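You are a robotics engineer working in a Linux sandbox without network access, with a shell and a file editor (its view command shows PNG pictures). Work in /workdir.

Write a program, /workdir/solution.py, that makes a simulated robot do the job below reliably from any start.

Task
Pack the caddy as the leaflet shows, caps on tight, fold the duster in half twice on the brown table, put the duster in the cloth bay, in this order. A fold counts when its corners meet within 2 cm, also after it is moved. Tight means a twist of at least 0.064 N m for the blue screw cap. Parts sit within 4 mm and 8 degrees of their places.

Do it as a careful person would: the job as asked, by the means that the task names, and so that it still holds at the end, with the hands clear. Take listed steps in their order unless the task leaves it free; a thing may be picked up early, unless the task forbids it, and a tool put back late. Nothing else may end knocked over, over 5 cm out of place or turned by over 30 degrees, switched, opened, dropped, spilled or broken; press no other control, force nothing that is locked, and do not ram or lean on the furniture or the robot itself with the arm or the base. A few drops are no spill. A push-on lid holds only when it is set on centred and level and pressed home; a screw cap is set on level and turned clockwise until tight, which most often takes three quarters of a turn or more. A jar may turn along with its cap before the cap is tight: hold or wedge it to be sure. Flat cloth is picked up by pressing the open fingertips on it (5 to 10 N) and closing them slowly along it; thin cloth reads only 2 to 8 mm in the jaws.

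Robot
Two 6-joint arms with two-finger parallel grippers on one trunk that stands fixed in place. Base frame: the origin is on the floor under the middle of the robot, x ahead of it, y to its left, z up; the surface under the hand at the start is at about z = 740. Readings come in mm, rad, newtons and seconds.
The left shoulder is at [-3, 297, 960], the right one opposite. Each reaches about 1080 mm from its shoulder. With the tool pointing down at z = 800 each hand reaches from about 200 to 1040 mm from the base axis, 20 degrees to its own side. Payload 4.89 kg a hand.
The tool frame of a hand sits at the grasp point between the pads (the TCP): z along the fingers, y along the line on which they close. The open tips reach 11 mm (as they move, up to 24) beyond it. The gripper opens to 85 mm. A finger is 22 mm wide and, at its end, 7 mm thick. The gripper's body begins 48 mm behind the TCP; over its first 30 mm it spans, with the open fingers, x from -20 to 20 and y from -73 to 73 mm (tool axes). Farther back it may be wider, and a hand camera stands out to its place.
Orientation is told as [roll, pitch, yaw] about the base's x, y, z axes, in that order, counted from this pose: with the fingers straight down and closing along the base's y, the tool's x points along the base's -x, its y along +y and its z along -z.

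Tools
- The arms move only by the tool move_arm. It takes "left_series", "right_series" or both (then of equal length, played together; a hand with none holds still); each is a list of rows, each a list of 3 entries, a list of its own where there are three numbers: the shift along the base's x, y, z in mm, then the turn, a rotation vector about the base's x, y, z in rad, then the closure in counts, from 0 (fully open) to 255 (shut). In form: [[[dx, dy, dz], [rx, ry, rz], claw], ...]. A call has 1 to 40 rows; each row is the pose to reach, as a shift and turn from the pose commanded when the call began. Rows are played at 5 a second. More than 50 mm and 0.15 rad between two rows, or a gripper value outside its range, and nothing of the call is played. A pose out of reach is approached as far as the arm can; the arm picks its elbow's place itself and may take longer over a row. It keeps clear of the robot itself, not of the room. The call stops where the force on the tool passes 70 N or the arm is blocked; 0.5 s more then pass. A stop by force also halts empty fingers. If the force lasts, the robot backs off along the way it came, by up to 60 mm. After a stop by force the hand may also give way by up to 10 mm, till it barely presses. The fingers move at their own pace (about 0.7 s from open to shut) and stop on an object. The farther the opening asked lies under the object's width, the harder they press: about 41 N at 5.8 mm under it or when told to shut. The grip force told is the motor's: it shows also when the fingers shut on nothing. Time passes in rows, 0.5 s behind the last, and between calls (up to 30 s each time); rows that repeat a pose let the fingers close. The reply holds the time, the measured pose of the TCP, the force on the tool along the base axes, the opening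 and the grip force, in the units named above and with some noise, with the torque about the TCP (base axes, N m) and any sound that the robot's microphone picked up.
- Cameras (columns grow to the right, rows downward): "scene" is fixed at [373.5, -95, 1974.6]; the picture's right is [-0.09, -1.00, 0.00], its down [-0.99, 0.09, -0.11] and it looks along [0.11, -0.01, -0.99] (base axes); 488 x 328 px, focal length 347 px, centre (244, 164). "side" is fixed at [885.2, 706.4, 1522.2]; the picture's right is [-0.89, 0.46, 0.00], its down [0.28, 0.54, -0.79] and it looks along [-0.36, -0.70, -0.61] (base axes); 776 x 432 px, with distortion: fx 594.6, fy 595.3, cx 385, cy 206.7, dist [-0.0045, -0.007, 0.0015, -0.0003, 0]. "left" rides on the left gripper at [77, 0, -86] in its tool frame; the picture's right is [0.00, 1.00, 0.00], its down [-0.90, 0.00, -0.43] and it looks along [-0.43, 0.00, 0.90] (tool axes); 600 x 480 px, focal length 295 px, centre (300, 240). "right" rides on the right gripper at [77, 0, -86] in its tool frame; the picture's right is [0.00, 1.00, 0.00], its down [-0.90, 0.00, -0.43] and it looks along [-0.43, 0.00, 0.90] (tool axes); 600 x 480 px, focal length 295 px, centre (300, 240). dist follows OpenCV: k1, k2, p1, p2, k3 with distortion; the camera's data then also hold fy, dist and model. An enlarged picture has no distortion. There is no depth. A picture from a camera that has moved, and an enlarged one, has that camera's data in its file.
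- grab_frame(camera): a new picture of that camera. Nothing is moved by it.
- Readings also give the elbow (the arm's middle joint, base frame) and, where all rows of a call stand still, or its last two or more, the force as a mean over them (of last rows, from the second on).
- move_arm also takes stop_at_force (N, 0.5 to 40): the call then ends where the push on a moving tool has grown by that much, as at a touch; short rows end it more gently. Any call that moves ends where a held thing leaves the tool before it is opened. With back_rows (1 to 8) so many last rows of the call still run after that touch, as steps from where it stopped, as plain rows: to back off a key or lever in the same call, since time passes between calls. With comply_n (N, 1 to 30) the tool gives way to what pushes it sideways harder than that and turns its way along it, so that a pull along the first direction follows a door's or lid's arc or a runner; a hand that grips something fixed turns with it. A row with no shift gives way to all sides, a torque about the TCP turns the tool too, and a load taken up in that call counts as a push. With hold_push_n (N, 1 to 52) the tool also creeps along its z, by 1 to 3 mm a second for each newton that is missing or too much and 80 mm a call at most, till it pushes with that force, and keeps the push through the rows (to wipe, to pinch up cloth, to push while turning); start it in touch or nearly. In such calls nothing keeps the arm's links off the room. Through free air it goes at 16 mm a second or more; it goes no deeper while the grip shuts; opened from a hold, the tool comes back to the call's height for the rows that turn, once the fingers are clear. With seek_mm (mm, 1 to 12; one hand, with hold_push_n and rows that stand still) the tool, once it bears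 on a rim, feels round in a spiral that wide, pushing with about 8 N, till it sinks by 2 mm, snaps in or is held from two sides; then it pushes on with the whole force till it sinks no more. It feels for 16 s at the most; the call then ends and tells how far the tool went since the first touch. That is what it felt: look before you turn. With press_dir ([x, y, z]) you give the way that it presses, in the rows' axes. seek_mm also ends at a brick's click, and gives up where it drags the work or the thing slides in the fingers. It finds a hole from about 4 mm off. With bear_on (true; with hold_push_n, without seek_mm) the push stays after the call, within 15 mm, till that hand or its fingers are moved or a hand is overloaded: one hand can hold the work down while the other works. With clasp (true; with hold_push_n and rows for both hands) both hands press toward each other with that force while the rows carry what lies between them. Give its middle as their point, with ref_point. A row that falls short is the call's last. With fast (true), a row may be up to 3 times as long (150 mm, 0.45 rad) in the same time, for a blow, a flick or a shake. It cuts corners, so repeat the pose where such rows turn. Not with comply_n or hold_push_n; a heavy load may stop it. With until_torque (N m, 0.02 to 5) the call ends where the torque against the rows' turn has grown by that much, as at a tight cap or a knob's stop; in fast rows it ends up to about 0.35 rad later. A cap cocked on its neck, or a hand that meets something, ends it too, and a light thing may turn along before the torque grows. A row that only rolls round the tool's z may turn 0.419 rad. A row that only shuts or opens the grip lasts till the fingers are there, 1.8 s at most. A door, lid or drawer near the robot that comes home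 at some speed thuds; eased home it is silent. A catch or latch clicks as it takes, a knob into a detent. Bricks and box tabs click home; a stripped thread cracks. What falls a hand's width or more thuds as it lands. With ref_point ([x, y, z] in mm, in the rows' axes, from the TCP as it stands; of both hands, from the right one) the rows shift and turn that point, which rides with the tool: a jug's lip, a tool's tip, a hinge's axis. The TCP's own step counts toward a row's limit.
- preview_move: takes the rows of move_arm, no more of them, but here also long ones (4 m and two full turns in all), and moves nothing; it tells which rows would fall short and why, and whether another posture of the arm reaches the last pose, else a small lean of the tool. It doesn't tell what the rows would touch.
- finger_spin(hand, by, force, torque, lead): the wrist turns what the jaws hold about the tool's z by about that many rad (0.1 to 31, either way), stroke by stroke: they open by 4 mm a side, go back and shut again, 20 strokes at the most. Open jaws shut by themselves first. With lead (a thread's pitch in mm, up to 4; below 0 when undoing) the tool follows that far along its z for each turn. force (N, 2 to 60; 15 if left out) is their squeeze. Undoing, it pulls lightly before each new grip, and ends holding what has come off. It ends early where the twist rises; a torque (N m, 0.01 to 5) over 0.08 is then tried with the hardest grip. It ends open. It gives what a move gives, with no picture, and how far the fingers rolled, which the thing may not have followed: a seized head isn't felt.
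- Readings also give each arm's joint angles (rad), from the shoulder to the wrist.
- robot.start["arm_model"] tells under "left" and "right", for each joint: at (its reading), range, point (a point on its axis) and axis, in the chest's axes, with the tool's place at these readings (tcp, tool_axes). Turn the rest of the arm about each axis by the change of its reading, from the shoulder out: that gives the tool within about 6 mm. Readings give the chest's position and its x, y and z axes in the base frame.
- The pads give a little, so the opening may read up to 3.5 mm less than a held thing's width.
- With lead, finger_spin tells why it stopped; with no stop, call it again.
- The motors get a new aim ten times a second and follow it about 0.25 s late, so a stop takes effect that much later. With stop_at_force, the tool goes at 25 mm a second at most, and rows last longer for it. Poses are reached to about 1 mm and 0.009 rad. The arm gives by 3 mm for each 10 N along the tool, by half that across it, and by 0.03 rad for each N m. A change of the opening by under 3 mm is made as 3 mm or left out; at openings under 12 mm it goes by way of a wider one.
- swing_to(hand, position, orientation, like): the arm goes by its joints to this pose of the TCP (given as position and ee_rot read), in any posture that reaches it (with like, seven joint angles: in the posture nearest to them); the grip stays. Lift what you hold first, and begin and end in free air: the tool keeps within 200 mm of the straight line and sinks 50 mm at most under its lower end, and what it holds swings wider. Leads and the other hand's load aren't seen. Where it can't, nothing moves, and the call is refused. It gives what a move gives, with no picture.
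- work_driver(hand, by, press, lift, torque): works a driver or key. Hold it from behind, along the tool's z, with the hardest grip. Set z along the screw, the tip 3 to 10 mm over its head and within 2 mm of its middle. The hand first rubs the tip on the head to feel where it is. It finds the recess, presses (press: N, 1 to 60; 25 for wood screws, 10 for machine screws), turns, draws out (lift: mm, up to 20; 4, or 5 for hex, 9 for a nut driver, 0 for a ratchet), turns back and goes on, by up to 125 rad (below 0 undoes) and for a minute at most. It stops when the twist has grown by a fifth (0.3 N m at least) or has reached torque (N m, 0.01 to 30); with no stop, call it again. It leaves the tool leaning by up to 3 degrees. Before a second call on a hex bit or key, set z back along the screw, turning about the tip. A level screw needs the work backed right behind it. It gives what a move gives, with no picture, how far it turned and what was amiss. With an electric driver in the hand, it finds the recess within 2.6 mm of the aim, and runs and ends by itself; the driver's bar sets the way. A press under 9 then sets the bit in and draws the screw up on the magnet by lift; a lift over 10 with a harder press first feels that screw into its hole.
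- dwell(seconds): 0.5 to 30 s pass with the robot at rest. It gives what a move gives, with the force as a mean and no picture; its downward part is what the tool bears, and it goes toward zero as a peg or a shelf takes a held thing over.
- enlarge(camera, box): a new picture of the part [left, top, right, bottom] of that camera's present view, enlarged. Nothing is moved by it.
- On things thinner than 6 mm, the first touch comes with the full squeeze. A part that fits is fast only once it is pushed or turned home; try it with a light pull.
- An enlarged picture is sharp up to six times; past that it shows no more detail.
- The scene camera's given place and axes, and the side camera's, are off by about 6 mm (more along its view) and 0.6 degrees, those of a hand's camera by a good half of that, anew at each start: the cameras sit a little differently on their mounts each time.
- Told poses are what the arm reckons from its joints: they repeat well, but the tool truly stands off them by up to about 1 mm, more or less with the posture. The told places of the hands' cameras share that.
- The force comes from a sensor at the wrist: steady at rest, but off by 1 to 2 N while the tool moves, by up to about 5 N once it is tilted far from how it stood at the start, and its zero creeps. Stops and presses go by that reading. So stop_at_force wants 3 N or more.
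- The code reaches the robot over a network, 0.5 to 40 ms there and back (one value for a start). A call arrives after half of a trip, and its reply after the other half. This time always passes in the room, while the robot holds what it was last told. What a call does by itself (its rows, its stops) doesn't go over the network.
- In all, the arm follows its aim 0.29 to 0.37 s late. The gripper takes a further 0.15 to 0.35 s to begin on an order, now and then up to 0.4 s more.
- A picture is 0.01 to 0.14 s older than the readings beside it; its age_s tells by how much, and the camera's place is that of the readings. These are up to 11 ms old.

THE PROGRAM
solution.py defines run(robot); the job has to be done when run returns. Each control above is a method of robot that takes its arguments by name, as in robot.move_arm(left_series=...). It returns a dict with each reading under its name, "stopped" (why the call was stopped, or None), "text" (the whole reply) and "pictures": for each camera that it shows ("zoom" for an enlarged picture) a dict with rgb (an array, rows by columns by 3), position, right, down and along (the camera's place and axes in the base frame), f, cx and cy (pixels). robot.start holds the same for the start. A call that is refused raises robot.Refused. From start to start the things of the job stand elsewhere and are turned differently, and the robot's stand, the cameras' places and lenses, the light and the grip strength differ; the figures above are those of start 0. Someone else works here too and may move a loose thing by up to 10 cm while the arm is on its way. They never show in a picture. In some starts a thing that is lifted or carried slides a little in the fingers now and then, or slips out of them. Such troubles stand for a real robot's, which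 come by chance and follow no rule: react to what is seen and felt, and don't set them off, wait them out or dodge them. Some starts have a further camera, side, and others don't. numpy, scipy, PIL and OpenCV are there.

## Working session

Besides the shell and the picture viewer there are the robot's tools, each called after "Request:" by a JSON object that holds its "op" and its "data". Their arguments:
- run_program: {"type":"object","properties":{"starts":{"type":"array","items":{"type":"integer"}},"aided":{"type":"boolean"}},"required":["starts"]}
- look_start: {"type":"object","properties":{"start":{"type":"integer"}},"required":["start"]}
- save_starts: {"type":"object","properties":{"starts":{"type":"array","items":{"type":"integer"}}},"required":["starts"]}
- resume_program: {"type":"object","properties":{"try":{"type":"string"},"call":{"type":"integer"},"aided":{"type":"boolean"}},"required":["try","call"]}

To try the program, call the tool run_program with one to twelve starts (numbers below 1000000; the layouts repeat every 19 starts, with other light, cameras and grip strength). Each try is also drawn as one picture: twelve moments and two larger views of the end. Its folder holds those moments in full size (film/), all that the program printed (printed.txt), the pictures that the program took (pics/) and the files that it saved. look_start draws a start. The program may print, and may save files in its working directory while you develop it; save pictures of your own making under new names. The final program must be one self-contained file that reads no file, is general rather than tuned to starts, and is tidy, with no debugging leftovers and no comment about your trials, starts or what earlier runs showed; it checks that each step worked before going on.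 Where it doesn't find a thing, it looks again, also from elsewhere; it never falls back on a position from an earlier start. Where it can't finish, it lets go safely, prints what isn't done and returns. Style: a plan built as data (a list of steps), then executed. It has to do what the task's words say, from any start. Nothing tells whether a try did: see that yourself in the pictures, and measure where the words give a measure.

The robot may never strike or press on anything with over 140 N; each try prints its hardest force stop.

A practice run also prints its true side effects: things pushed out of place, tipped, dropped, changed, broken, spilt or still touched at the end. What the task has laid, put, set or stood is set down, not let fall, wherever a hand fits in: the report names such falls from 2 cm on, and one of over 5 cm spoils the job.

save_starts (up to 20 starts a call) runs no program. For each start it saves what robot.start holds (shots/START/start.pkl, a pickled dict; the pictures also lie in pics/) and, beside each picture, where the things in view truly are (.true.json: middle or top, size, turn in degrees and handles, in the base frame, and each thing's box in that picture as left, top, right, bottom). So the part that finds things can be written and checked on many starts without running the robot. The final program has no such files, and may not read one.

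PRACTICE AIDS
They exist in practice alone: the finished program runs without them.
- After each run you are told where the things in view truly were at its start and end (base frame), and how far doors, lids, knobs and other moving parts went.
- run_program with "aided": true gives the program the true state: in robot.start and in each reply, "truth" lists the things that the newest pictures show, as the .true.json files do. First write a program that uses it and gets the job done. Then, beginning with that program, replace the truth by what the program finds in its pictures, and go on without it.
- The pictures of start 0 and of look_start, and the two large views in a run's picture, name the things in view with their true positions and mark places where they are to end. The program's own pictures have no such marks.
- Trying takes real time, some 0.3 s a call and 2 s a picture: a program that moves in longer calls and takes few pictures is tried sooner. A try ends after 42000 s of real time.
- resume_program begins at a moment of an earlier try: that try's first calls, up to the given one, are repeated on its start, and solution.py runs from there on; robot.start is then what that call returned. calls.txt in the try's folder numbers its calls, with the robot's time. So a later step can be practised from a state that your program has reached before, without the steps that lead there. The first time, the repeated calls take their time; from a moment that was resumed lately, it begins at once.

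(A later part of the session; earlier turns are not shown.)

```bash
cd /workdir && cat src/10_base.py src/40_motion.py src/90_plan.py
```

```text
"""Pack the cleaning caddy as its leaflet shows, fold the duster twice and lay it in the cloth bay.

Lengths are in mm, forces in N, angles in rad unless a name says otherwise. The job is the list PLAN
at the end of this file; run() works through it, and every step checks its own result.
"""
import itertools
import math
from dataclasses import dataclass, field

import cv2
import numpy as np
from scipy.optimize import least_squares
from scipy.spatial.transform import Rotation

EX, EY, EZ = np.eye(3)
DOWN = np.diag([-1.0, 1.0, -1.0])  # tool axes with the fingers down, closing along y
TABLE_Z = 740.0                    # nominal height of the table; the survey measures it


class Failed(Exception):
    """A step did not work out."""


# ------------------------------------------------------------------------------------ geometry

def unit(v):
    v = np.asarray(v, float)
    return v / np.maximum(np.linalg.norm(v, axis=-1, keepdims=True), 1e-12)


def second(pair):
    return pair[1]


def norm(v):
    return float(np.linalg.norm(v))


def turn(rotvec):
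    return Rotation.from_rotvec(rotvec).as_matrix()


def rotvec(matrix):
    return Rotation.from_matrix(matrix).as_rotvec()


def swing(a, b):
    """The shortest rotation that takes direction a to direction b."""
    axis = np.cross(a, b)
    return turn(unit(axis) * math.atan2(norm(axis), np.dot(a, b)))


def degrees_between(a, b):
    return math.degrees(math.atan2(norm(np.cross(a, b)), np.dot(a, b)))


def tool_axes(yaw_deg, lean_deg=0.0):
    """Tool pointing down, leaned about its closing line, then turned about the vertical."""
    return turn(EZ * math.radians(yaw_deg)) @ turn(EY * math.radians(lean_deg)) @ DOWN


def frame_along(axis):
    """Axes with z along the given direction and a level y."""
    y = unit(np.cross(EZ, axis)) if abs(axis[2]) < 0.5 else swing(EZ, axis)[:, 1]
    return np.c_[np.cross(y, axis), y, axis]


def heading(angle_deg):
    return np.array([math.cos(math.radians(angle_deg)), math.sin(math.radians(angle_deg)), 0.0])


@dataclass
class Pose:
    p: np.ndarray
    R: np.ndarray = field(default_factory=lambda: np.eye(3))

    def __matmul__(self, other):
        return Pose(self.p + self.R @ other.p, self.R @ other.R)

    @property
    def axis(self):
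        return self.R[:, 2]

    def inverse(self):
        return Pose(-self.R.T @ self.p, self.R.T)

    def out(self, points):
        return np.asarray(points, float) @ self.R.T + self.p

    def into(self, points):
        return (np.asarray(points, float) - self.p) @ self.R

    def shifted(self, by):
        return Pose(self.p + by, self.R)

    def raised(self, by):
        return self.shifted(EZ * by)

    def turned(self, matrix, pivot):
        return Pose(pivot + matrix @ (self.p - pivot), matrix @ self.R)


def box_distance(points, low, high):
    """Signed distance of points from an axis-parallel box."""
    q = np.maximum(np.subtract(low, points), np.subtract(points, high))
    return np.linalg.norm(np.maximum(q, 0), axis=-1) + np.minimum(q.max(axis=-1), 0)


def circle(centre, radius, count):
    """Points and tangents of a level circle."""
    a = np.linspace(0, 2 * math.pi, count, endpoint=False)
    c, s, zero = np.cos(a), np.sin(a), np.zeros(count)
    return np.c_[c, s, zero] * radius + centre, np.c_[-s, c, zero]


def line(a, b, count):
    """Points and tangents of a straight edge, short of its ends."""
    a, b = np.array(a, float), np.array(b, float)
    return a + (np.arange(count)[:, None] + 0.5) / count * (b - a), np.tile(unit(b - a), (count, 1))


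def stack(curves):
    return np.vstack([c[0] for c in curves]), np.vstack([c[1] for c in curves])


# -------------------------------------------------------------------------------------- motion

UPPER_ARM, FOREARM, WRIST_SIDE, WRIST_LINK, TOOL_LENGTH = 425.0, 392.0, 134.0, 100.0, 242.0
ROLL_LIMIT = 2.85
COLUMN_ROOM, BEAM_ROOM = 156.0, 135.0  # the wrist keeps this far from its arm's base and from the beam that bears it
BEAM = ((-60.0, -600.0, 600.0), (120.0, 600.0, 797.0))
FINEST_SCALE = 4.0  # pixels to the mm in an enlarged picture
CAMERA_ON_HAND = Pose(np.array([77.0, 0.0, -86.0]), np.array([[0, -0.903, -0.43], [1, 0, 0], [0, -0.43, 0.903]]))


def finger_points(opening):
    """Points on the corners and outer faces of the two fingers, in the tool frame."""
    h, t = opening / 2, finger_reach(opening)
    half = [(x, h + thickness, t - back) for x in (-11, 0, 11)
            for back, thickness in ((0, 0), (0, 7), (6, 12), (15, 13.5), (25, 13.5), (36, 13.5))]
    return np.array(half + [(x, -y, z) for x, y, z in half], float)


def gripper_balls(opening):
    """Balls (x, y, z, radius) that cover the hand behind its fingers, in the tool frame."""
    h, t = opening / 2, finger_reach(opening)
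    knuckle, driver = np.array([h + 17, t - 48]), np.array([52 + 0.13 * opening, -78])
    links = [(*(knuckle + s * (driver - knuckle)), 9.5) for s in (0, 0.33, 0.66, 1)]
    links += [(h + 7, t - 46, 9.0), (h / 2 + 10, t / 2 - 58, 9.0)]
    balls = [(x, side * y, z, r) for y, z, r in links for x in (-10, 10) for side in (-1, 1)]
    balls += [(x, y, -60, 12) for x in (-9, 9) for y in (-14, 0, 14)] + [(0, y, -90, 30) for y in (-12, 12)]
    balls += [(0, 0, z, 40) for z in range(-125, -280, -30)]
    balls += [(80, 0, -99, 18), (55, 0, -110, 9), (-42, 0, -92, 18), (-42, 0, -106, 18)]
    return np.array(balls, float)


def smooth(t):
    return t * t * (3 - 2 * t)


class Hand:
    """One arm with its gripper and camera."""

    def __init__(self, robot, name):
        self.robot, self.name = robot, name
        self.inward = 1.0 if name == "right" else -1.0
        self.base = np.add(robot.start["arm_model"][name]["point"][0], robot.start["chest position"])
        self.mount = np.zeros(6)
        self.read(robot.start)
        self.claw = self.counts(self.opening)

    def read(self, reply):
        def get(key):
            return reply[f"{self.name}_{key}"]
        self.pose = Pose(np.array(get("position"), float), Rotation.from_euler("xyz", get("ee_rot")).as_matrix() @ DOWN)
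        self.force, self.torque = np.array(get("force"), float), np.array(get("wrist_torque"), float)
        self.opening, self.reply = float(get("opening")), reply
        return reply

    @staticmethod
    def counts(opening):
        return int(np.clip(round(np.interp(opening, (0, 4.3, 25.2, 85.2), (255, 240, 180, 0))), 0, 255))

    def posture(self, p, R):
        """For tool poses: balls that cover the arm, the wrist's roll, and whether the pose is in easy reach."""
        z = R[..., :, 2]
        wrist = p - TOOL_LENGTH * z
        d = wrist - self.base
        across = np.maximum(np.hypot(d[..., 0], d[..., 1]), WRIST_SIDE + 1)
        pan = np.arctan2(d[..., 1], d[..., 0]) - self.inward * np.arcsin(WRIST_SIDE / across)
        ahead = np.stack([np.cos(pan), np.sin(pan), 0 * pan], axis=-1)
        left = np.cross(EZ, ahead)
        link = unit(np.cross(z, left))
        corner = wrist - WRIST_LINK * link
        forearm_end = corner - (WRIST_SIDE - 7) * self.inward * left
        r, h = ((forearm_end - self.base) * ahead).sum(axis=-1), forearm_end[..., 2] - self.base[2]
        span = np.maximum(np.hypot(r, h), 1.0)
        bend = np.arccos(np.clip((UPPER_ARM ** 2 + span ** 2 - FOREARM ** 2) / (2 * UPPER_ARM * span), -1, 1))
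        rise = (np.arctan2(h, r) + bend)[..., None]
        elbow = self.base + UPPER_ARM * (np.cos(rise) * ahead + np.sin(rise) * EZ)
        outer = forearm_end - 22 * self.inward * left
        centres = [a + s * (b - a) for a, b in ((wrist, corner), (corner, outer), (forearm_end, elbow))
                   for s in (0.25, 0.5, 0.75, 1.0)]
        x = R[..., :, 0]
        roll = np.arctan2((np.cross(x, link) * z).sum(axis=-1), -(x * link).sum(axis=-1))
        easy = (span < UPPER_ARM + FOREARM - 12) & (span > 138) & (r > 90) & (np.abs((z * left).sum(axis=-1)) < 0.9)
        close = np.stack(centres[:8] + [p - back * z for back in (120, 180, TOOL_LENGTH)], axis=-2)
        easy &= box_distance(close, self.base - 160 * EZ, self.base + 10 * EZ).min(axis=-1) > COLUMN_ROOM
        easy &= box_distance(close, *BEAM).min(axis=-1) > BEAM_ROOM
        return np.stack(centres, axis=-2), roll, easy & (np.abs(roll) < ROLL_LIMIT)

    def path(self, start, goal, step=35.0, turn_step=0.11):
        """Poses from start to goal: a straight line, turning the way round that the wrist allows."""
        q = Rotation.from_matrix(goal.R @ start.R.T).as_quat()
        spin = (2 * math.atan2(q[2], q[3]) + math.pi) % (2 * math.pi) - math.pi
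        lean = rotvec(turn(-spin * EZ) @ goal.R @ start.R.T)
        for total in (spin, spin - math.copysign(2 * math.pi, spin)):
            count = max(norm(goal.p - start.p) / step, math.hypot(total, norm(lean)) / turn_step)
            count = max(1, math.ceil(1.5 * count))
            poses = [Pose(start.p + s * (goal.p - start.p), turn(s * total * EZ) @ turn(s * lean) @ start.R)
                     for s in smooth(np.arange(1, count + 1) / count)]
            roll = self.posture(np.array([start.p] + [x.p for x in poses]), np.array([start.R] + [x.R for x in poses]))[1]
            if np.abs(np.diff(roll)).max() < math.pi:
                break
        return poses

    def rows(self, poses):
        return [[(x.p - self.pose.p).tolist(), rotvec(x.R @ self.pose.R.T).tolist(), self.claw] for x in poses]

    def play(self, rows, **options):
        return self.read(self.robot.move_arm(**{self.name + "_series": rows}, **options))

    def follow(self, poses, **options):
        """Pass through the poses, in as few calls as possible. Gives the reason of a stop, or None."""
        while poses:
            count = 0
            while count < min(len(poses), 40) and norm(rotvec(poses[count].R @ self.pose.R.T)) < 2.9:
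                count += 1
            first = self.path(self.pose, poses[0], 45.0, 0.14)[:-1] if self.far_from(poses[0]) else []
            batch = (first + poses[:count])[:40]
            poses = poses[max(len(batch) - len(first), 0):]
            stopped = self.play(self.rows(batch), **options)["stopped"]
            if stopped:
                return stopped
        return None

    def far_from(self, pose):
        return norm(pose.p - self.pose.p) > 48 or norm(rotvec(pose.R @ self.pose.R.T)) > 0.145

    def go(self, *goals, opening=None, rest=0, step=35.0, **options):
        """Move through the goals and stay there for some rows. Gives the reason of a stop, or None."""
        if opening is not None:
            self.claw = self.counts(opening)
        poses = []
        for start, goal in zip((self.pose,) + goals, goals):
            poses += self.path(start, goal, step)
        stopped = self.follow(poses + [goals[-1]] * rest, **options)
        if not stopped and (norm(goals[-1].p - self.pose.p) > 12 or self.far_from(goals[-1])):
            return "the pose was out of reach"
        return stopped

    def creep(self, shift, step, force):
        """Move straight by shift at an even pace until a touch. Tells whether there was one."""
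        count = max(1, math.ceil(norm(shift) / step))
        return bool(self.follow([self.pose.shifted(shift * i / count) for i in range(1, count + 1)], stop_at_force=force))

    def stay(self, rows, **options):
        return self.play([[[0, 0, 0], [0, 0, 0], self.claw]] * rows, **options)

    def push(self, force, rows=5, **options):
        """Press straight down with a force. Gives the reply."""
        return self.stay(rows, hold_push_n=force, press_dir=[0, 0, -1], **options)

    def ease(self):
        """Take off a push, so that the tool stays where it is when the jaws open."""
        if self.force[2] > 3:
            self.push(1, 4)

    def set_opening(self, opening, rows=4):
        self.claw = self.counts(opening)
        self.stay(rows)

    def view_from(self, pose):
        """The camera as it would be with the open hand at a pose."""
        return Camera(self.robot.start["pictures"][self.name], pose @ CAMERA_ON_HAND, self.mount, pose, 85.0)

    def look(self):
        picture = self.robot.grab_frame(camera=self.name)["pictures"][self.name]
        return View(picture, self.mount, self.pose, self.opening)

    def look_at(self, points, margin):
        """An enlarged picture of these points with a margin (mm) round them."""
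        local = (self.pose @ CAMERA_ON_HAND).into(points)
        lens = self.robot.start["pictures"][self.name]
        height, width = lens["rgb"].shape[:2]
        depth = np.maximum(local[:, 2:], 20.0)
        pixels = (lens["cx"], lens["cy"]) + lens["f"] * local[:, :2] / depth
        low, high = (pixels - lens["f"] * margin / depth).min(axis=0), (pixels + lens["f"] * margin / depth).max(axis=0)
        least = max(1 / 6, lens["f"] / depth.mean() / FINEST_SCALE)
        half = np.array([width, height]) / 2 * min(max(((high - low) / (width, height)).max(), least), 1)
        middle = np.clip((low + high) / 2, half, (width, height) - half)
        box = [int(round(v)) for v in (*(middle - half), *(middle + half))]
        return View(self.robot.enlarge(camera=self.name, box=box)["pictures"]["zoom"], self.mount, self.pose, self.opening)



# ---------------------------------------------------------------------------------------- plan

CONTAINERS = {"swab tube": "far right", "polish jar": "middle right", "dust blower": "middle left",
              "spray can": "near right", "dropper bottle": "near left"}

#       what is to be done, the method that does it, its arguments
PLAN = [
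    ("find the things", "survey", ()),
    ("make room for the hand", "make_room", (CONTAINERS,)),
    *((f"stand the {name} in its pocket", "seat", (name, seat)) for name, seat in CONTAINERS.items()),
    ("press the green cap on the swab tube", "push_cap", ("green cap", "swab tube", 66.0)),
    ("press the red cap on the spray can", "push_cap", ("red cap", "spray can", 83.0)),
    ("screw the blue cap on the dropper bottle", "screw_cap", ("blue cap", "dropper bottle", 75.0)),
    ("stand the black brush in the right socket", "seat", ("black brush", "right socket")),
    ("stand the blue brush in the left socket", "seat", ("blue brush", "left socket")),
    ("draw the duster to the table's edge", "draw_to_edge", ()),
    ("fold the duster in half", "first_fold", ()),
    ("fold the duster in half again", "second_fold", ()),
    ("grip", "grip_corners", ()),
    ("tow", "draw_into_bay", ()),
    ("release", "release_corners", ()),
]
```

```bash
cd /workdir && cat src/50_station.py
```

```text
# ------------------------------------------------------------------------- what is where, and room

WALL_GAP = 8.0          # between the table's right edge and the wall
LEAFLET_SLOPE = 0.35    # the leaflet stands behind the caddy and leans back by this much
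LEAFLET_HEIGHT = 270.0
REST_HEIGHT = 19.0      # axis of a brush on the brush rest
REST_MIDDLE = 55.0      # from a brush's end to the middle between the rest's two cradles
ARM_RADIUS = 50.0
SURE, LIKELY = 0.5, 0.3 # scores of a part that is found
ROOMY = 10.0            # clearance beyond this is worth nothing more
#                    point looked at (caddy frame), distance, yaw, lean
CALIBRATION_VIEWS = [((0, -60, 24), 290, 0, 0), ((0, -60, 24), 240, -150, 10), ((0, -100, 24), 230, -90, -25),
                     ((0, -60, 24), 220, 0, -20), ((0, -100, 24), 230, 90, 30), ((-60, 100, 24), 350, 0, 0)]
SURVEY_VIEWS = [((-150, -70, 0), 380, 0, 5), ((-150, 190, 0), 380, 0, 5), ((-150, -60, 0), 360, -90, -10),
                ((-40, -60, 0), 400, 0, 10), ((-100, 330, 0), 420, 0, 0), ((-200, 60, 0), 330, 60, 15)]
CADDY_VIEWS = [((0, -20, 24), 400, 0, 10), ((0, 40, 24), 400, 60, 15)]


class Station:
    """Both hands, and what is known of the table and the things on it."""

    def __init__(self, robot):
        self.robot = robot
        self.left, self.right = Hand(robot, "left"), Hand(robot, "right")
        self.parts = make_parts()
        self.caddy = None
        self.table = None               # a frame on the table, where the caddy first stood
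        self.wall = -CADDY.HALF_Y - 60  # the wall's y in that frame, until it is measured
        self.front, self.far_end = -CADDY.HALF_X - 230, 600.0  # the table's front and left edges, likewise
        self.back = CADDY.HALF_X + 4    # the leaflet's foot is at least this far back

    @property
    def table_z(self):
        return self.table.p[2]

    def things(self, but=()):
        return [(p.shape, p.pose) for name, p in self.parts.items() if p.pose is not None and name not in but]

    def screens(self, pose, *but):
        """The things that may hide something at a pose."""
        return [(s, p) for s, p in self.things(but) + [(CADDY, self.caddy)] if norm((p.p - pose.p)[:2]) < 260]

    def on_table(self, points, margin):
        u, v, _ = np.moveaxis(self.table.into(points), -1, 0)
        return (u > self.front + margin) & (v > self.wall + WALL_GAP + margin) & (v < self.far_end - margin)

    def room_distance(self, points):
        """Distance of points from the wall and from the space that the leaflet may take."""
        u, v, h = np.moveaxis(self.table.into(points), -1, 0)
        face = (self.back + LEAFLET_SLOPE * np.minimum(h, LEAFLET_HEIGHT) - u) * 0.94
        return np.minimum(v - self.wall, np.maximum(face, np.maximum(h - LEAFLET_HEIGHT, v - 350)))

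    def distance(self, points, but=()):
        nearest = np.minimum(self.room_distance(points), CADDY.distance(self.caddy.into(points)))
        for shape, pose in self.things(but):
            nearest = np.minimum(nearest, shape.distance(pose.into(points)))
        return nearest

    def clearance(self, hand, poses, opening, but=(), load=None):
        """Free room round the hand, its arm and its load (points in the tool frame) at each pose."""
        p, R = np.array([x.p for x in poses]), np.array([x.R for x in poses])

        def placed(points):
            return p[:, None] + np.einsum("nij,kj->nki", R, points)

        fingers = finger_points(opening) if load is None else np.vstack([finger_points(opening), load])
        balls = gripper_balls(opening)
        centres = placed(balls[:, :3])
        body = np.minimum(self.distance(centres, but), centres[..., 2] - self.table_z) - balls[:, 3]
        arm, _, easy = hand.posture(p, R)
        arm = np.minimum(self.distance(arm, but), arm[..., 2] - self.table_z - 80) - ARM_RADIUS
        tips = self.distance(placed(fingers), but) + 2
        return np.where(easy, np.minimum(np.minimum(tips.min(axis=1), body.min(axis=1)), arm.min(axis=1)), -99.0)

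    def route(self, hand, goal, opening, but=(), load=None, least_rise=0.0):
        """Corners of a way to goal: up, across at the least height that is free, and down."""
        start, away = hand.pose, self.table.R[:, 1]
        ends = min(self.clearance(hand, [start, goal], opening, but, load).min(), 14.0)
        low, high = sorted((start.p[2], goal.p[2]))
        levels = [(high + least_rise + rise, rise) for rise in (0, 25, 50, 80, 120, 160)]
        levels += [(z, 400 + high - z) for z in np.arange(high - 50, max(low + least_rise, self.table_z + 170), -50)]
        best, best_room = None, -np.inf
        for (z, _), aside in sorted(itertools.product(levels, (0, 50, 110, 180)), key=lambda way: way[0][1] + way[1]):
            up, over = (x.raised(z - x.p[2]) for x in (start, goal))
            corners = [up, up.shifted(away * aside), over.shifted(away * aside), over, goal]
            across = [x for a, b in zip(corners[:3], corners[1:4]) for x in hand.path(a, b, 20.0)]
            room = self.clearance(hand, across, opening, but, load)
            from_end = np.min([[norm(x.p - e.p) + 150 * norm(rotvec(x.R @ e.R.T)) for x in across] for e in (up, over)], axis=0)
            room = (room - np.minimum(14.0, ends - 1 + from_end / 10)).min()
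            if room > best_room:
                best, best_room = corners, room
            if room >= 0:
                break
        if best_room < -9:
            raise Failed("no free way for the hand")
        return [b for a, b in zip([start] + best, best) if norm(a.p - b.p) + 100 * norm(a.R - b.R) > 0.5] or [goal]

    def travel(self, goal, opening=None, hand=None, rest=2):
        """Take an empty hand to a pose."""
        hand = hand or self.right
        stopped = hand.go(*self.route(hand, goal, max(hand.opening, opening or 0)), opening=opening, rest=rest, step=45)
        if stopped:
            raise Failed(f"the {hand.name} hand did not get there: {stopped}")

    def viewpoint(self, target, distance, yaw, lean):
        """A pose of the right hand, clear of the room, whose camera has the target above the fingers."""
        R = self.table.R @ tool_axes(yaw, lean)
        eye = target - distance * R @ CAMERA_ON_HAND.R @ unit([0, -0.17, 1])
        pose = Pose(eye - R @ CAMERA_ON_HAND.p, R)
        pose = pose.raised(max(0.0, self.table_z + 175 - pose.p[2]))
        shifts = sorted(itertools.product((0, -40, -80, -130, 50), range(0, 150, 20), (0, 30, 60)), key=norm)
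        poses = [pose.shifted(self.table.R @ s) for s in shifts]
        room = self.clearance(self.right, poses, 85.0)
        return poses[int(np.argmax(np.minimum(room, 15)))]

    def look_from(self, target, distance, yaw, lean):
        self.travel(self.viewpoint(self.table.out(target), distance, yaw, lean), opening=85)
        return self.right.look()

    # ---- the caddy and the table

    def spot_caddy(self, pictures):
        """The caddy's rough pose from the first picture that shows all of it."""
        for picture in pictures:
            view = View(picture)
            count, labels, stats, _ = cv2.connectedComponentsWithStats(view.mask("teal").astype(np.uint8))
            for label in 1 + np.argsort(-stats[1:, cv2.CC_STAT_AREA])[:3]:
                mask = cv2.morphologyEx((labels == label).astype(np.uint8), cv2.MORPH_OPEN, np.ones((3, 3), np.uint8))
                pixels = np.argwhere(mask)[:, ::-1] + 0.5
                if len(pixels) < 200:
                    continue
                middle, size, angle = cv2.minAreaRect(view.on_level(pixels, TABLE_Z + 20)[:, :2].astype(np.float32))
                if abs(max(size) - 2 * CADDY.HALF_Y - 8) < 30 and abs(min(size) - 2 * CADDY.HALF_X - 8) < 35:
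                    yaw = (angle + (90 if size[0] > size[1] else 0) + 90) % 180 - 90
                    return Pose(np.array([*middle, TABLE_Z]), turn(EZ * math.radians(yaw)))
        return None

    def park_left(self):
        hand = self.left
        high = max(hand.pose.p[2], TABLE_Z + 330)
        hand.go(hand.pose.raised(high - hand.pose.p[2]), Pose(np.array([420.0, 520.0, high]), DOWN), opening=85, step=45)

    def find_caddy(self):
        pictures = self.robot.start["pictures"]
        self.caddy = self.spot_caddy([pictures[c] for c in ("scene", "right", "side", "left") if c in pictures])
        self.park_left()
        for x, y in ((400, -380), (520, -300), (420, -150)):
            if self.caddy is None:
                self.right.go(Pose(np.array([x, y, TABLE_Z + 380]), DOWN), rest=2)
                self.caddy = self.spot_caddy([self.robot.grab_frame(camera=c)["pictures"][c] for c in ("right", "scene")])
        if self.caddy is None:
            raise Failed("the caddy was not found")
        self.table = self.caddy

    def calibrate_camera(self):
        """Measure the caddy's pose and the right camera's true mount, from several sides and one touch."""
        hand, sightings, span = self.right, [], 28
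        deck = [(x, y, CADDY.DECK_Z) for x in (-CADDY.HALF_X, CADDY.HALF_X) for y in (-CADDY.HALF_Y, CADDY.DIVIDE_Y)]
        for target, *where in CALIBRATION_VIEWS:
            self.travel(self.viewpoint(self.caddy.out(target), *where), opening=85, rest=4)
            view = hand.look_at(self.caddy.out(deck), span)
            middle = self.caddy.out(np.mean(deck, axis=0))
            pose, _ = fit([view], CADDY, self.caddy, [slide(EX, span), slide(EY, span), tip(EZ, span / 7)], pivot=middle)
            pose, quality = fit([view], CADDY, pose, [slide(EX, 3), slide(EY, 3), slide(EZ, 6), tip(EZ, 0, 2),
                                                     tip(EX, 0, 1), tip(EY, 0, 1)], pivot=middle)
            if quality > 0.45:
                sightings.append((view, *edge_matches(view, CADDY, pose)))
                hand.mount, self.caddy, _ = calibrate(sightings, self.caddy)
                self.table, span = self.caddy, 14
        if len(sightings) < 3:
            raise Failed("the caddy could not be measured")
        spot = self.caddy @ Pose(CADDY.BARE_DECK + EZ * (finger_reach(0) + 7), DOWN)
        self.travel(spot.raised(40), opening=0, rest=0)
        hand.go(spot, step=20)
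        touched = hand.creep(-14 * EZ, 1.0, 3.5)
        deck_z = hand.pose.p[2] - finger_reach(0) if touched else None
        hand.go(spot.raised(60))
        hand.mount, self.caddy, misfit = calibrate(sightings, self.caddy, deck_z)
        self.table = self.caddy
        if misfit > 1.0:
            raise Failed("the views of the caddy disagree")

    def follow_caddy(self, pose):
        """Take a new pose of the caddy, and of what stands in it."""
        for part in self.parts.values():
            if part.packed:
                part.pose = pose @ self.caddy.inverse() @ part.pose
        self.caddy = pose

    def caddy_in_place(self, view, others):
        """Whether the caddy's floor shows in a picture where it should."""
        points = self.caddy.out(CADDY.TOP)
        seen = view.sees(points, others)
        return seen.sum() < 10 or view.shows("teal", points[seen]).mean() > 0.8

    def find_caddy_again(self):
        """Measure the caddy anew from above, after it has been moved."""
        for where in CADDY_VIEWS:
            self.travel(self.viewpoint(self.table.out(where[0]), *where[1:]))
            view, best = self.right.look(), (self.caddy, 0.0)
            shifts = np.array([(x, y, 0.0) for x in range(-130, 131, 6) for y in range(-130, 131, 6)])
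            for angle in (0, -8, 8, -16, 16):
                start = Pose(self.caddy.p, turn(EZ * math.radians(angle)) @ self.caddy.R)
                cover = view.shows("teal", start.out(CADDY.TOP) + shifts[:, None]).mean(axis=1)
                freedoms = [slide(EX, 14), slide(EY, 14), tip(EZ, 5)]
                best = max(best, fit([view], CADDY, start.shifted(shifts[np.argmax(cover)]), freedoms), key=second)
            if best[1] > 0.45:
                return self.follow_caddy(best[0])
        raise Failed("the caddy was not found")

    def table_edge(self, views, us, vs, axis):
        """Where the brown ends in a grid of places, along us (axis 0) or vs (axis 1)."""
        points = self.table.out(np.stack(np.broadcast_arrays(us[:, None], vs, 0.0), axis=-1))
        votes = sum((view.sees(points) & ~view.shows("yellow", points)) * (view.shows("brown", points) - 0.3) for view in views)
        return (us, vs)[axis][np.argmax(np.cumsum(votes.sum(axis=1 - axis)))]

    def measure_table(self, views):
        """Find the table's front edge and its right edge, behind which the wall stands."""
        self.front = self.table_edge(views, np.arange(-CADDY.HALF_X - 30, -420, -1.0), np.arange(-200.0, 300, 10), 0)
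        across = np.arange(-CADDY.HALF_Y - 30, -380, -1.0)
        self.wall = self.table_edge(views, np.arange(self.front + 20, 100, 8), across, 1) - WALL_GAP

    # ---- the parts

    def postures(self, part, standing):
        """The ways a part can rest: (axes, offset of its foot from the spot on the floor under its middle)."""
        if standing:
            return [(np.eye(3), np.zeros(3))]
        shape = part.shape
        heights = [shape.radius] if part.stands else [REST_HEIGHT, part.width / 2 + 1]
        return [(frame_along(heading(a)), EZ * h - heading(a) * shape.height / 2) for a in range(0, 360, 10) for h in heights]

    def refine(self, name, views, pose, span):
        """Fit a resting part near a pose. Gives the pose and a score from its edges and colours."""
        shape, others = self.parts[name].shape, self.screens(pose, name)
        freedoms = [slide(EX, span), slide(EY, span)] + ([] if pose.axis[2] > 0.7 else [tip(EZ, min(span, 6))])
        pose, quality = fit(views, shape, pose, freedoms, others, pivot=pose.out(EZ * shape.height / 2))
        colour, shown = colour_match(views, shape, pose.p[None], pose.R, others)
        return pose, float(quality * colour[0] * min(1.0, shown[0] / 0.5))

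    def search(self, name, views, standing):
        """Look for a part all over the table. Gives the likeliest pose, or None, and its score."""
        part = self.parts[name]
        shape, others = part.shape, self.things([name])
        for view in views if "slate" in shape.colours else ():  # wall, floor and gripper are as dark as the part
            points = view.on_level(view.pixels(), self.table_z)
            view.mask("slate")[~(self.on_table(points, 5) & view.sees(points))] = False
        spots = np.stack(np.broadcast_arrays(np.arange(self.front + 8, CADDY.HALF_X + 10, 4)[:, None],
                                             np.arange(self.wall + 22, self.far_end, 4), 0.0), axis=-1).reshape(-1, 3)
        spots = self.table.out(spots)
        spots[:, 2] += CADDY.floor(self.caddy.into(spots))
        postures = self.postures(part, standing)
        middles = spots + postures[0][1] + postures[0][0][:, 2] * shape.height / 2
        girth = 0.6 * float(shape.radius_at(shape.height / 2))
        likely = np.any([view.sees(middles) & view.shows(c, middles) for view in views for c in set(shape.skin[3])], axis=0)
        for other, pose in others:
            likely &= other.distance(pose.into(middles)) > girth
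        spots = spots[likely]
        if not len(spots):
            return None, 0.0
        scores = np.array([colour_match(views, shape, spots + offset, R)[0] for R, offset in postures])
        core = np.linspace(girth, shape.height - girth, 7)[:, None] * EZ
        for row, (R, offset) in zip(scores, postures):
            row *= CADDY.distance(self.caddy.into((spots + offset)[:, None] + core @ R.T)).min(axis=1) > girth - 0.5
        heights = np.array([offset[2] for _, offset in postures])
        best = None, 0.0
        for _ in range(12):
            i, j = np.unravel_index(np.argmax(scores), scores.shape)
            if scores[i, j] < max(0.4, best[1]):
                break
            scores[np.ix_(heights == heights[i], np.linalg.norm(spots - spots[j], axis=1) < 14)] = 0
            best = max(best, self.refine(name, views, Pose(spots[j] + postures[i][1], postures[i][0]), 7), key=second)
        return best

    def survey(self):
        """Find the caddy, the wall and all the parts."""
        self.find_caddy()
        self.calibrate_camera()
        views = [self.look_from(*where) for where in SURVEY_VIEWS[:3]]
        self.measure_table(views)
        for name, part in self.parts.items():
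            pose, score = self.search(name, views, part.stands)
            part.pose = pose if score > SURE else None
        for name, part in self.parts.items():
            if part.pose is None:
                self.find_again(name)

    def find_again(self, name):
        """Look for a part from one place after another, also for one that has fallen over."""
        part, views, best = self.parts[name], [], (None, 0.0)
        part.pose = None
        for where in SURVEY_VIEWS:
            views = views[-2:] + [self.look_from(*where)]
            if len(views) > 1:
                best = max(best, *(self.search(name, views, standing) for standing in {part.stands, False}), key=second)
            if best[1] > SURE:
                break
        if best[1] < LIKELY:
            raise Failed(f"the {name} was not found")
        part.pose = best[0]

    def gone(self, view):
        """The loose parts that should show in a picture where they were, and don't."""
        names = []
        for name, part in self.parts.items():
            if part.pose is not None and not part.packed:
                colour, shown = colour_match([view], part.shape, part.pose.p[None], part.pose.R, self.things([name]), spill=0)
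                if shown[0] > 0.6 and colour[0] < 0.35:
                    names.append(name)
        return names
```

```bash
cd /workdir && cat src/60_packing.py
```

```text
# ------------------------------------------------------------------------------------- packing

class Lost(Failed):
    """The part is no longer in the jaws."""


LEANS = (0, 10, -10, 20, -20, 29, -29, 37, -37, 45, -45)  # of the tool from a part's axis, in degrees
CROSS_LEANS = tuple(side * (90 + lean) for side in (1, -1) for lean in (0, 15, -15, 30, -30, 45))
MOST_LEAN = 50.0      # of the tool from the vertical
BITES = (18.0, 9.0)   # from the fingertips to where the pads bear
PAD_HALF_WIDTH = 11.0
RELEASE_GAP = 7.0     # the jaws open this much wider than the part to let go
TIGHT = 0.064         # N m at which the screw cap counts as tight
CAP_TOE = 7.0         # the fingertips grip the screw cap this far above its rim's place when it is home
STROKE_STEP = 0.12
MOST_TURNS = 5
TRIES = 4


def spins(pose):
    """A round part's pose, turned about its own axis in all the ways that keep its y level."""
    return [Pose(pose.p, pose.R @ turn(EZ * math.radians(a))) for a in range(0, 360, 10 if pose.axis[2] > 0.7 else 180)]


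def snap_heard(reply):
    return any(line.startswith("heard") and "snap" in line for line in reply["text"].splitlines())


def lean_of(tool):
    return degrees_between(tool.axis, -EZ)


class Packer(Station):
    """Takes the parts with the right hand and puts them where they belong."""

    def __init__(self, robot):
        super().__init__(robot)
        self.held = None          # name of the part in the jaws
        self.hold = None          # its pose in the tool frame
        self.held_opening = None  # what the opening read when it was gripped
        self.origin = None        # where it was taken from

    # ---- choosing a grip

    def grip(self, part, lean, at, bite, poses):
        """The tool's pose in the part's frame, and how long a line the pads touch.

        The pads bear on the part at height `at`, at most `bite` from their tips: less, where the
        fingers would touch the floor with the part at one of the poses.
        """
        sine, cosine = abs(math.sin(math.radians(lean))), math.cos(math.radians(lean))
        for pose in poses:
            if pose.axis[2] > 0.7:
                bite = min(bite, (at - part.toe - PAD_HALF_WIDTH * sine) / max(cosine, 0.01))
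            else:
                local = self.caddy.into(pose.out(EZ * at))
                depth = min(13.0, local[2] - CADDY.floor(local) - 1.8)
                bite = min(bite, (depth - PAD_HALF_WIDTH * abs(cosine)) / max(sine, 0.01))
        along = np.arange(-30.0, 30.0)
        touch = ((np.abs(along * sine) < PAD_HALF_WIDTH) & (bite + along * cosine > 0)
                 & (part.shape.radius_at(at + along) > part.width / 2 - 1))
        R = tool_axes(0, lean)
        return Pose(EZ * at - R[:, 2] * (finger_reach(part.width) - bite), R), float(touch.sum())

    def room_above(self, tools, opening, but):
        """The least clearance on the way straight down to each tool pose."""
        rises = (0, 20, 45, 80)
        room = self.clearance(self.right, [tool.raised(r) for tool in tools for r in rises], opening, but)
        return np.where([lean_of(tool) < MOST_LEAN for tool in tools], room.reshape(-1, len(rises)).min(axis=1), -99.0)

    def placement(self, name, hold, goal, near=None):
        """The best tool pose that brings a part, held so, to its goal, and the clearance there."""
        tools = [pose @ hold.inverse() for pose in spins(goal)]
        room = self.room_above(tools, self.parts[name].width + RELEASE_GAP, [name])
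        roll = self.right.posture(np.array([t.p for t in tools]), np.array([t.R for t in tools]))[1]
        away = [norm(rotvec(t.R @ near.R.T)) if near else 0.0 for t in tools]
        i = np.argmax(np.minimum(room, ROOMY) + 0.02 * np.minimum(room, 40) - 0.6 * np.array(away) - 0.4 * np.abs(roll))
        return tools[i], room[i]

    def choose_grip(self, name, start, goal, leans, least_room=0.0):
        """How to take a part from start so that it can be put at goal: (score, its pose, grip, opening), or None."""
        part, options = self.parts[name], []
        at = part.grip_at if max(start.axis[2], goal.axis[2]) > 0.7 else min(part.shape.height / 2, REST_MIDDLE)
        balls = gripper_balls(part.width)
        for lean, bite in itertools.product(leans, BITES):
            grip, touch = self.grip(part, lean, at, bite, (start, goal))
            poses = [pose for pose in spins(start) if lean_of(pose @ grip) < MOST_LEAN]
            if not poses or touch < 7 or (part.shape.distance(grip.out(balls[:, :3])) - balls[:, 3]).min() < 2.5:
                continue
            target, room_there = self.placement(name, grip.inverse(), goal)
            away = np.array([norm(rotvec((pose @ grip).R @ target.R.T)) for pose in poses])
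            for gap in (20, 13, 8) if room_there > least_room else ():
                opening = min(85.0, part.width + gap)
                room = np.minimum(self.room_above([pose @ grip for pose in poses], opening, [name]), room_there)
                score = (np.minimum(room, ROOMY) + 0.02 * np.minimum(room, 40) + 0.2 * gap + 0.15 * min(touch, 25)
                         - 0.04 * (lean_of(target) + lean_of(poses[0] @ grip)) - 0.4 * away + (lean <= 0))
                options += [(score[i], poses[i], grip, opening) for i in np.flatnonzero(room > least_room)]
        return max(options, key=lambda option: option[0], default=None)

    def stopovers(self, name):
        """Free places in the empty cloth bay for a part, standing if it stands now and lying if it lies."""
        part, bay = self.parts[name], self.caddy @ Pose(CADDY.BAY)
        if part.pose.axis[2] > 0.7:
            poses = [bay @ Pose(np.array([x, y, 0.0])) for y in (55, 0) for x in (-45, 15)]
        else:
            back, up = part.shape.height / 2 + 12, EZ * part.width / 2
            poses = [bay @ Pose(up - back * heading(a), frame_along(heading(a))) for a in (-135, 180, 135, 90, -90, -45)]
        return [pose for pose in poses if all(shape.distance(at.into(pose.out(part.shape.rings))).min() > 25
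                                              for shape, at in self.things([name]))]

    # ---- taking and carrying

    def notice_moves(self, trusted):
        """Look whether the loose parts are still in their places; find those that are not. Tells whether any moved.

        Those that turn up where they were join the set of trusted ones, which are not doubted again.
        """
        view = self.right.look()
        caddy_moved = not self.caddy_in_place(view, self.things())
        missed = {name: self.parts[name].pose for name in self.gone(view) if name not in trusted}
        if caddy_moved:
            self.find_caddy_again()
        for name in missed:
            self.parts[name].pose = None
        for name, pose in missed.items():
            self.find_again(name)
            if norm(self.parts[name].pose.p - pose.p) < 4:
                trusted.add(name)
        return caddy_moved or bool(missed)

    def take(self, name, goal, leans):
        """Grip a part so that it can be put at goal. Tells whether there was such a grip."""
        hand, part, trusted = self.right, self.parts[name], set()
        for _ in range(TRIES + 1):
            if part.pose is None:
                self.find_again(name)
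            choice = self.choose_grip(name, part.pose, goal, leans)
            if choice is None:
                return False
            _, part.pose, grip, opening = choice
            tool = part.pose @ grip
            rise = part.pose.out(part.shape.rings)[:, 2].max() + 18 - tool.out(finger_points(opening))[:, 2].min()
            self.travel(tool.raised(rise), opening, rest=3)
            if self.notice_moves(trusted):
                continue
            pose, score = self.refine(name, [hand.look_at(part.pose.out(part.shape.rings), 14)], part.pose, 12)
            shift, part.pose = norm(pose.p - part.pose.p), pose if score > 0.2 else None
            if part.pose is None or shift > 6:
                continue
            tool = pose @ grip
            hand.go(tool.raised(rise - 8), step=12)
            if hand.creep(tool.p - hand.pose.p, 5.0, 5) or hand.go(tool, rest=1):
                hand.go(tool.raised(rise))
                continue
            hand.set_opening(part.width - part.squeeze, 5)
            if not -part.give < hand.opening - part.width < 2.5:
                hand.set_opening(opening)
                hand.go(tool.raised(rise))
                continue
            self.held, self.held_opening, self.origin, part.pose = name, hand.opening, pose, None
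            self.note_hold(hand.pose.inverse() @ pose, 0.0)
            return True
        part.pose = None
        raise Failed(f"the {name} could not be gripped")

    def note_hold(self, hold, play):
        """Keep how the part sits in the jaws, which draw it to their middle but for some play."""
        axis = unit(hold.axis * (1, 0, 1))
        self.hold = Pose(np.clip(hold.p, (-np.inf, -play, -np.inf), (np.inf, play, np.inf)), np.c_[np.cross(EY, axis), EY, axis])

    def look_at_held(self, *more):
        points = (self.right.pose @ self.hold).out(self.parts[self.held].shape.rings)
        return self.right.look_at(np.vstack([points, *more]), 14)

    def look_again_at_hold(self, view):
        """Follow the held part if a picture shows clearly that it has slid down in the fingers, or tipped."""
        hand, part = self.right, self.parts[self.held]
        pose, across = hand.pose @ self.hold, hand.pose.R[:, 1]
        shape = Squeezed(part.shape, min(1.0, (hand.opening + 0.7) / part.width))
        pads = pose.out(EZ * pose.into(hand.pose.out(EZ * (finger_reach(hand.opening) - 12)))[2])
        #          what the fit has to gain, its freedoms
        guesses = [(0.0, [slide(EZ, 0, 0.3), tip(across, 0, 0.3)]), (0.04, [slide(EZ, 20, 6), tip(across, 0, 0.5)])]
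        if part.stands:  # a slender part looks much the same when it tips toward the camera
            guesses.append((0.25, [slide(EZ, 14, 6), tip(across, 12, 4)]))
        fits = [(fit([view], shape, pose, [slide(across, 0, 0.5), *freedoms], self.screens(pose), pads), gain)
                for gain, freedoms in guesses]
        pose, quality = max(fits, key=lambda f: f[0][1] - f[1])[0]
        if quality > 0.4:
            self.note_hold(hand.pose.inverse() @ pose, 1.0)

    def check_hold(self, stopped=None):
        if self.right.opening < self.held_opening - 3.2 or "left the tool" in (stopped or ""):
            raise Lost(f"the {self.held} slipped out of the jaws")
        if stopped:
            raise Failed(f"the hand was stopped with the {self.held}: {stopped}")

    def carry(self, goal):
        """Bring the held part to a pose."""
        hand, part = self.right, self.parts[self.held]
        tool, room = self.placement(self.held, self.hold, goal, near=hand.pose)
        if room < -3:
            raise Failed(f"there is no room for the hand with the {self.held}")
        load = self.hold.out(part.shape.rings)
        lowest = (hand.pose.out(load)[:, 2].min(), tool.out(load)[:, 2].min())
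        corners = self.route(hand, tool, hand.opening, load=load, least_rise=max(0.0, self.table_z + 45 - max(lowest)))
        self.check_hold(hand.go(*corners, rest=3))

    def move_held(self, pose, **options):
        """Take the held part straight to a pose near by, whatever its spin there."""
        now = self.right.pose @ self.hold
        goal = Pose(pose.p, swing(now.axis, pose.axis) @ now.R)
        self.check_hold(self.right.go(goal @ self.hold.inverse(), **options))

    def above(self, goal):
        """How far the held part's foot is above a goal."""
        return float((self.right.pose @ self.hold).p[2] - goal.p[2])

    def let_go(self, pose):
        """Open the jaws, with the part resting at pose, and rise clear of it."""
        hand, part = self.right, self.parts[self.held]
        part.pose, self.held = pose, None
        hand.ease()
        hand.set_opening(part.width + RELEASE_GAP, 5)
        top = pose.out(part.shape.rings)[:, 2].max()
        hand.go(hand.pose.raised(top + 18 - hand.pose.out(finger_points(hand.opening))[:, 2].min()), rest=2, step=25)

    def set_down(self, goal):
        """Put the held part down on whatever is under it."""
        self.carry(goal.raised(20))
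        self.look_again_at_hold(self.look_at_held())
        self.move_held(goal.raised(12), step=10)
        self.right.creep(-18 * EZ, 1.5, 3)
        self.let_go(goal)

    def move_to_stopover(self, name, suits):
        """Put a part down at a stopover that suits the next grip."""
        leans = LEANS if self.parts[name].pose.axis[2] > 0.7 else CROSS_LEANS
        for stopover in self.stopovers(name):
            if suits(stopover) and self.take(name, stopover, leans):
                return self.set_down(stopover)
        raise Failed(f"the hand cannot get at the {name}")

    def take_for(self, name, goal, leans=LEANS):
        """Grip a part for a goal, by way of a stopover if the hand cannot get at it as it is."""
        if not self.take(name, goal, leans):
            self.move_to_stopover(name, lambda pose: self.choose_grip(name, pose, goal, leans, 2.0))
            if not self.take(name, goal, leans):
                raise Failed(f"the hand cannot get at the {name}")

    # ---- the steps

    def seat_pose(self, seat):
        x, y, _, _, floor = CADDY.SEATS[seat]
        return self.caddy @ Pose(np.array([x, y, floor]))

    def make_room(self, seats):
        """Take caps out of corners that the hand could not get into once the containers stand in their seats."""
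        caps = [name for name in self.parts if "cap" in name and not self.parts[name].packed]
        loose = {name: self.parts[name].pose for name in seats}
        for name, seat in seats.items():
            self.parts[name].pose = self.seat_pose(seat)
        shut_in = [name for name in caps if not self.choose_grip(name, self.parts[name].pose, self.stopovers(name)[0], LEANS, 5.0)]
        for name, pose in loose.items():
            self.parts[name].pose = pose
        for name in shut_in:
            self.move_to_stopover(name, lambda pose: True)

    def take_aim(self, target):
        """Measure the held part and the caddy near a target in one picture. Gives the picture."""
        view = self.look_at_held(circle(target, 45, 8)[0])
        self.look_again_at_hold(view)
        others = self.things() + [(self.parts[self.held].shape, self.right.pose @ self.hold)]
        pose, quality = fit([view], CADDY, self.caddy, [slide(EX, 5), slide(EY, 5), tip(EZ, 0, 0.1)], others, target)
        if quality > 0.5:
            self.follow_caddy(pose)
        elif not self.caddy_in_place(self.right.look(), others):
            raise Failed("the caddy has been moved")
        return view

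    def lower_onto(self, goal):
        """Bring the held part over a goal and lower it until it touches."""
        self.move_held(goal.raised(self.above(goal)), step=6, rest=1)
        self.right.creep(-EZ * (self.above(goal) + 6), 2.0, 4)
        self.check_hold()

    def seat(self, name, seat):
        """Stand a part in its pocket or socket."""
        hand, part = self.right, self.parts[name]
        depth = CADDY.SEATS[seat][3] - CADDY.SEATS[seat][4]
        if part.pose is not None and norm(part.pose.p - self.seat_pose(seat).p) < 3 and self.confirm(name):
            return
        self.take_for(name, self.seat_pose(seat))
        for miss in (0, 0, 4, -4):  # pictures tell least about the part's distance from the camera
            self.carry(self.seat_pose(seat).raised(depth + 16))
            self.take_aim(self.seat_pose(seat).p + EZ * depth)
            goal = self.seat_pose(seat)
            self.lower_onto(goal.shifted(np.cross(hand.pose.R[:, 1], EZ) * miss))
            if self.above(goal) > depth - 6:
                hand.push(10, seek_mm=5)
            elif self.above(goal) > 2:
                hand.push(12)
            self.check_hold()
            if self.above(goal) < 11:  # short of the floor by a little only if it has slid in the fingers
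                self.let_go(goal)
                if not self.confirm(name):
                    raise Failed(f"the {name} does not sit right")
                return
            hand.ease()
            hand.go(hand.pose.raised(max(5.0, depth + 16 - self.above(goal))), step=12)
        raise Failed(f"the {name} does not go into its place")

    def confirm(self, name):
        """Check that a part sits where it was put: from where the hand is, and if need be from the side."""
        part = self.parts[name]
        freedoms = [slide(EX, 2, 1), slide(EY, 2, 1), slide(EZ, 8, 2)]
        for where in (None, (260, 0, -20), (260, 70, 25)):
            if where:
                self.travel(self.viewpoint(part.pose.out(EZ * part.shape.height / 2), *where))
            view = self.right.look_at(part.pose.out(part.shape.rings), 14)
            others = self.screens(part.pose, name)
            pose, quality = fit([view], part.shape, part.pose, freedoms, others)
            colour = colour_match([view], part.shape, pose.p[None], pose.R, others)[0][0]
            if quality > 0.35 and colour > 0.25 and norm(pose.p - part.pose.p) < 3.5:
                part.packed = True
                return True
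        part.pose = None
        return False

    def bring_cap(self, name, onto, height, leans):
        """Set a cap on its container, centred and level. Gives the pose that it has when it is home."""
        hand, body = self.right, self.parts[onto]
        self.take_for(name, body.pose.raised(height), leans)
        self.carry(body.pose.raised(body.shape.height + 14))
        view = self.take_aim(body.pose.out(EZ * height))
        others = self.screens(body.pose, onto) + [(self.parts[name].shape, hand.pose @ self.hold)]
        pose, quality = fit([view], body.shape, body.pose, [slide(EX, 2, 0.3), slide(EY, 2, 0.3)], others)
        goal = (pose if quality > 0.5 else body.pose).raised(height)
        self.lower_onto(goal)
        return goal

    def feel_top(self, point):
        """Set the shut fingertips lightly on a cap. Gives how far above a point they touch."""
        hand = self.right
        tips = hand.pose.out(finger_points(0))
        lowest = tips[tips[:, 2] < tips[:, 2].min() + 1.5].mean(axis=0)
        over = hand.pose.shifted(point - lowest)
        hand.go(over.raised(25), opening=0, rest=3, step=15)
        hand.go(over.raised(12), step=12)
        hand.creep(-17 * EZ, 1.2, 3.5)
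        return hand.pose.p[2] - over.p[2]

    def press_on(self, point):
        """Press on a cap with the shut fingertips. Tells whether its top is down at a point then."""
        hand = self.right
        proud = self.feel_top(point)
        level = hand.pose.p[2] - proud
        snapped = any(snap_heard(hand.push(force)) for force in (25, 38, 50))
        hand.ease()
        return snapped or hand.pose.p[2] < level + 1.8

    def lift_off(self):
        self.right.go(self.right.pose.raised(30), opening=60, rest=3)

    def push_cap(self, name, onto, height):
        """Set a cap on and press it home."""
        hand = self.right
        goal = self.bring_cap(name, onto, height, LEANS)
        snapped = snap_heard(hand.reply) or any(snap_heard(hand.push(force)) for force in (10, 21))
        self.let_go(goal)
        if not snapped:
            snapped = self.press_on(goal.out(EZ * self.parts[name].shape.height))
            self.lift_off()
        if not snapped or not self.confirm(name):
            self.parts[name].pose = None
            raise Failed(f"the {name} is not home")

    def stroke(self, axis, way):
        """Poses that turn the hand about an upright axis (way -1: clockwise) as far as the wrist and the room allow."""
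        hand = self.right
        poses = [hand.pose.turned(turn(EZ * way * STROKE_STEP * i), axis) for i in range(1, 45)]
        free = self.clearance(hand, poses, self.parts[self.held].width + 9, [self.held, "dropper bottle"]) > 1
        return poses[:max(int(np.argmin(np.r_[free, False])) - 3, 0)]

    def regrip_cap(self, goal):
        """Let go of the screw cap, turn back, and grip it again, well above the bottle's shoulder."""
        hand, cap = self.right, self.parts[self.held]
        hand.ease()
        hand.set_opening(cap.width + 9)
        hand.go(Pose(goal.p + EZ * (CAP_TOE + finger_reach(cap.width)), hand.pose.R), step=6)
        hand.follow(self.stroke(goal.p, 1))
        hand.set_opening(cap.width - cap.squeeze, 5)
        self.check_hold()

    def screw_cap(self, name, onto, height):
        """Screw a cap on, pressing down so that the bottle stays put, until the twist is well over TIGHT."""
        hand = self.right
        goal = self.bring_cap(name, onto, height, (0,))
        slack, turned, tight = hand.torque[2], 0.0, False
        try:
            while not tight and turned < MOST_TURNS * 2 * math.pi:
                stroke = self.stroke(goal.p, -1)
                stopped = hand.follow(stroke, hold_push_n=18, until_torque=1.5 * TIGHT)
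                turned += max(STROKE_STEP * len(stroke), 1.0)
                self.regrip_cap(goal)
                tight = (stopped or turned > MOST_TURNS * math.pi) and self.tighten(goal, slack)
        finally:
            self.let_go(goal)
        proud = self.feel_top(goal.out(EZ * self.parts[name].shape.height))
        self.lift_off()
        if not tight or proud > 2 or not self.confirm(name):
            raise Failed(f"the {name} is not home and tight")

    def tighten(self, goal, slack):
        """Turn on in small steps, pressing harder each time. Tells whether the twist has got high enough."""
        hand = self.right
        for force in (15, 19, 22, 22):
            hand.push(force, 4)
            hand.follow([hand.pose.turned(turn(-EZ * 0.02 * i), goal.p) for i in range(1, 6)], hold_push_n=force)
            if hand.pose.p[2] - finger_reach(hand.opening) < goal.p[2]:  # the fingers may bear on the bottle
                return False
            if hand.torque[2] - slack > 1.5 * TIGHT:
                return True
        return False

    def recover(self):
        """After a step has gone wrong: put down what is still held, and get the hand out of the way."""
        hand = self.right
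        hand.ease()
        if self.held:
            part, name = self.parts[self.held], self.held
            try:
                self.check_hold()
                hand.go(hand.pose.raised(25), step=12)
                self.set_down(self.origin)
            except Failed:
                self.held, self.parts[name].pose = None, None
                hand.set_opening(part.width + RELEASE_GAP)
        hand.go(hand.pose.raised(max(0.0, self.table_z + 190 - hand.pose.p[2])), step=20)
        if not self.caddy_in_place(self.look_from(*CADDY_VIEWS[0]), self.things()):
            self.find_caddy_again()
```

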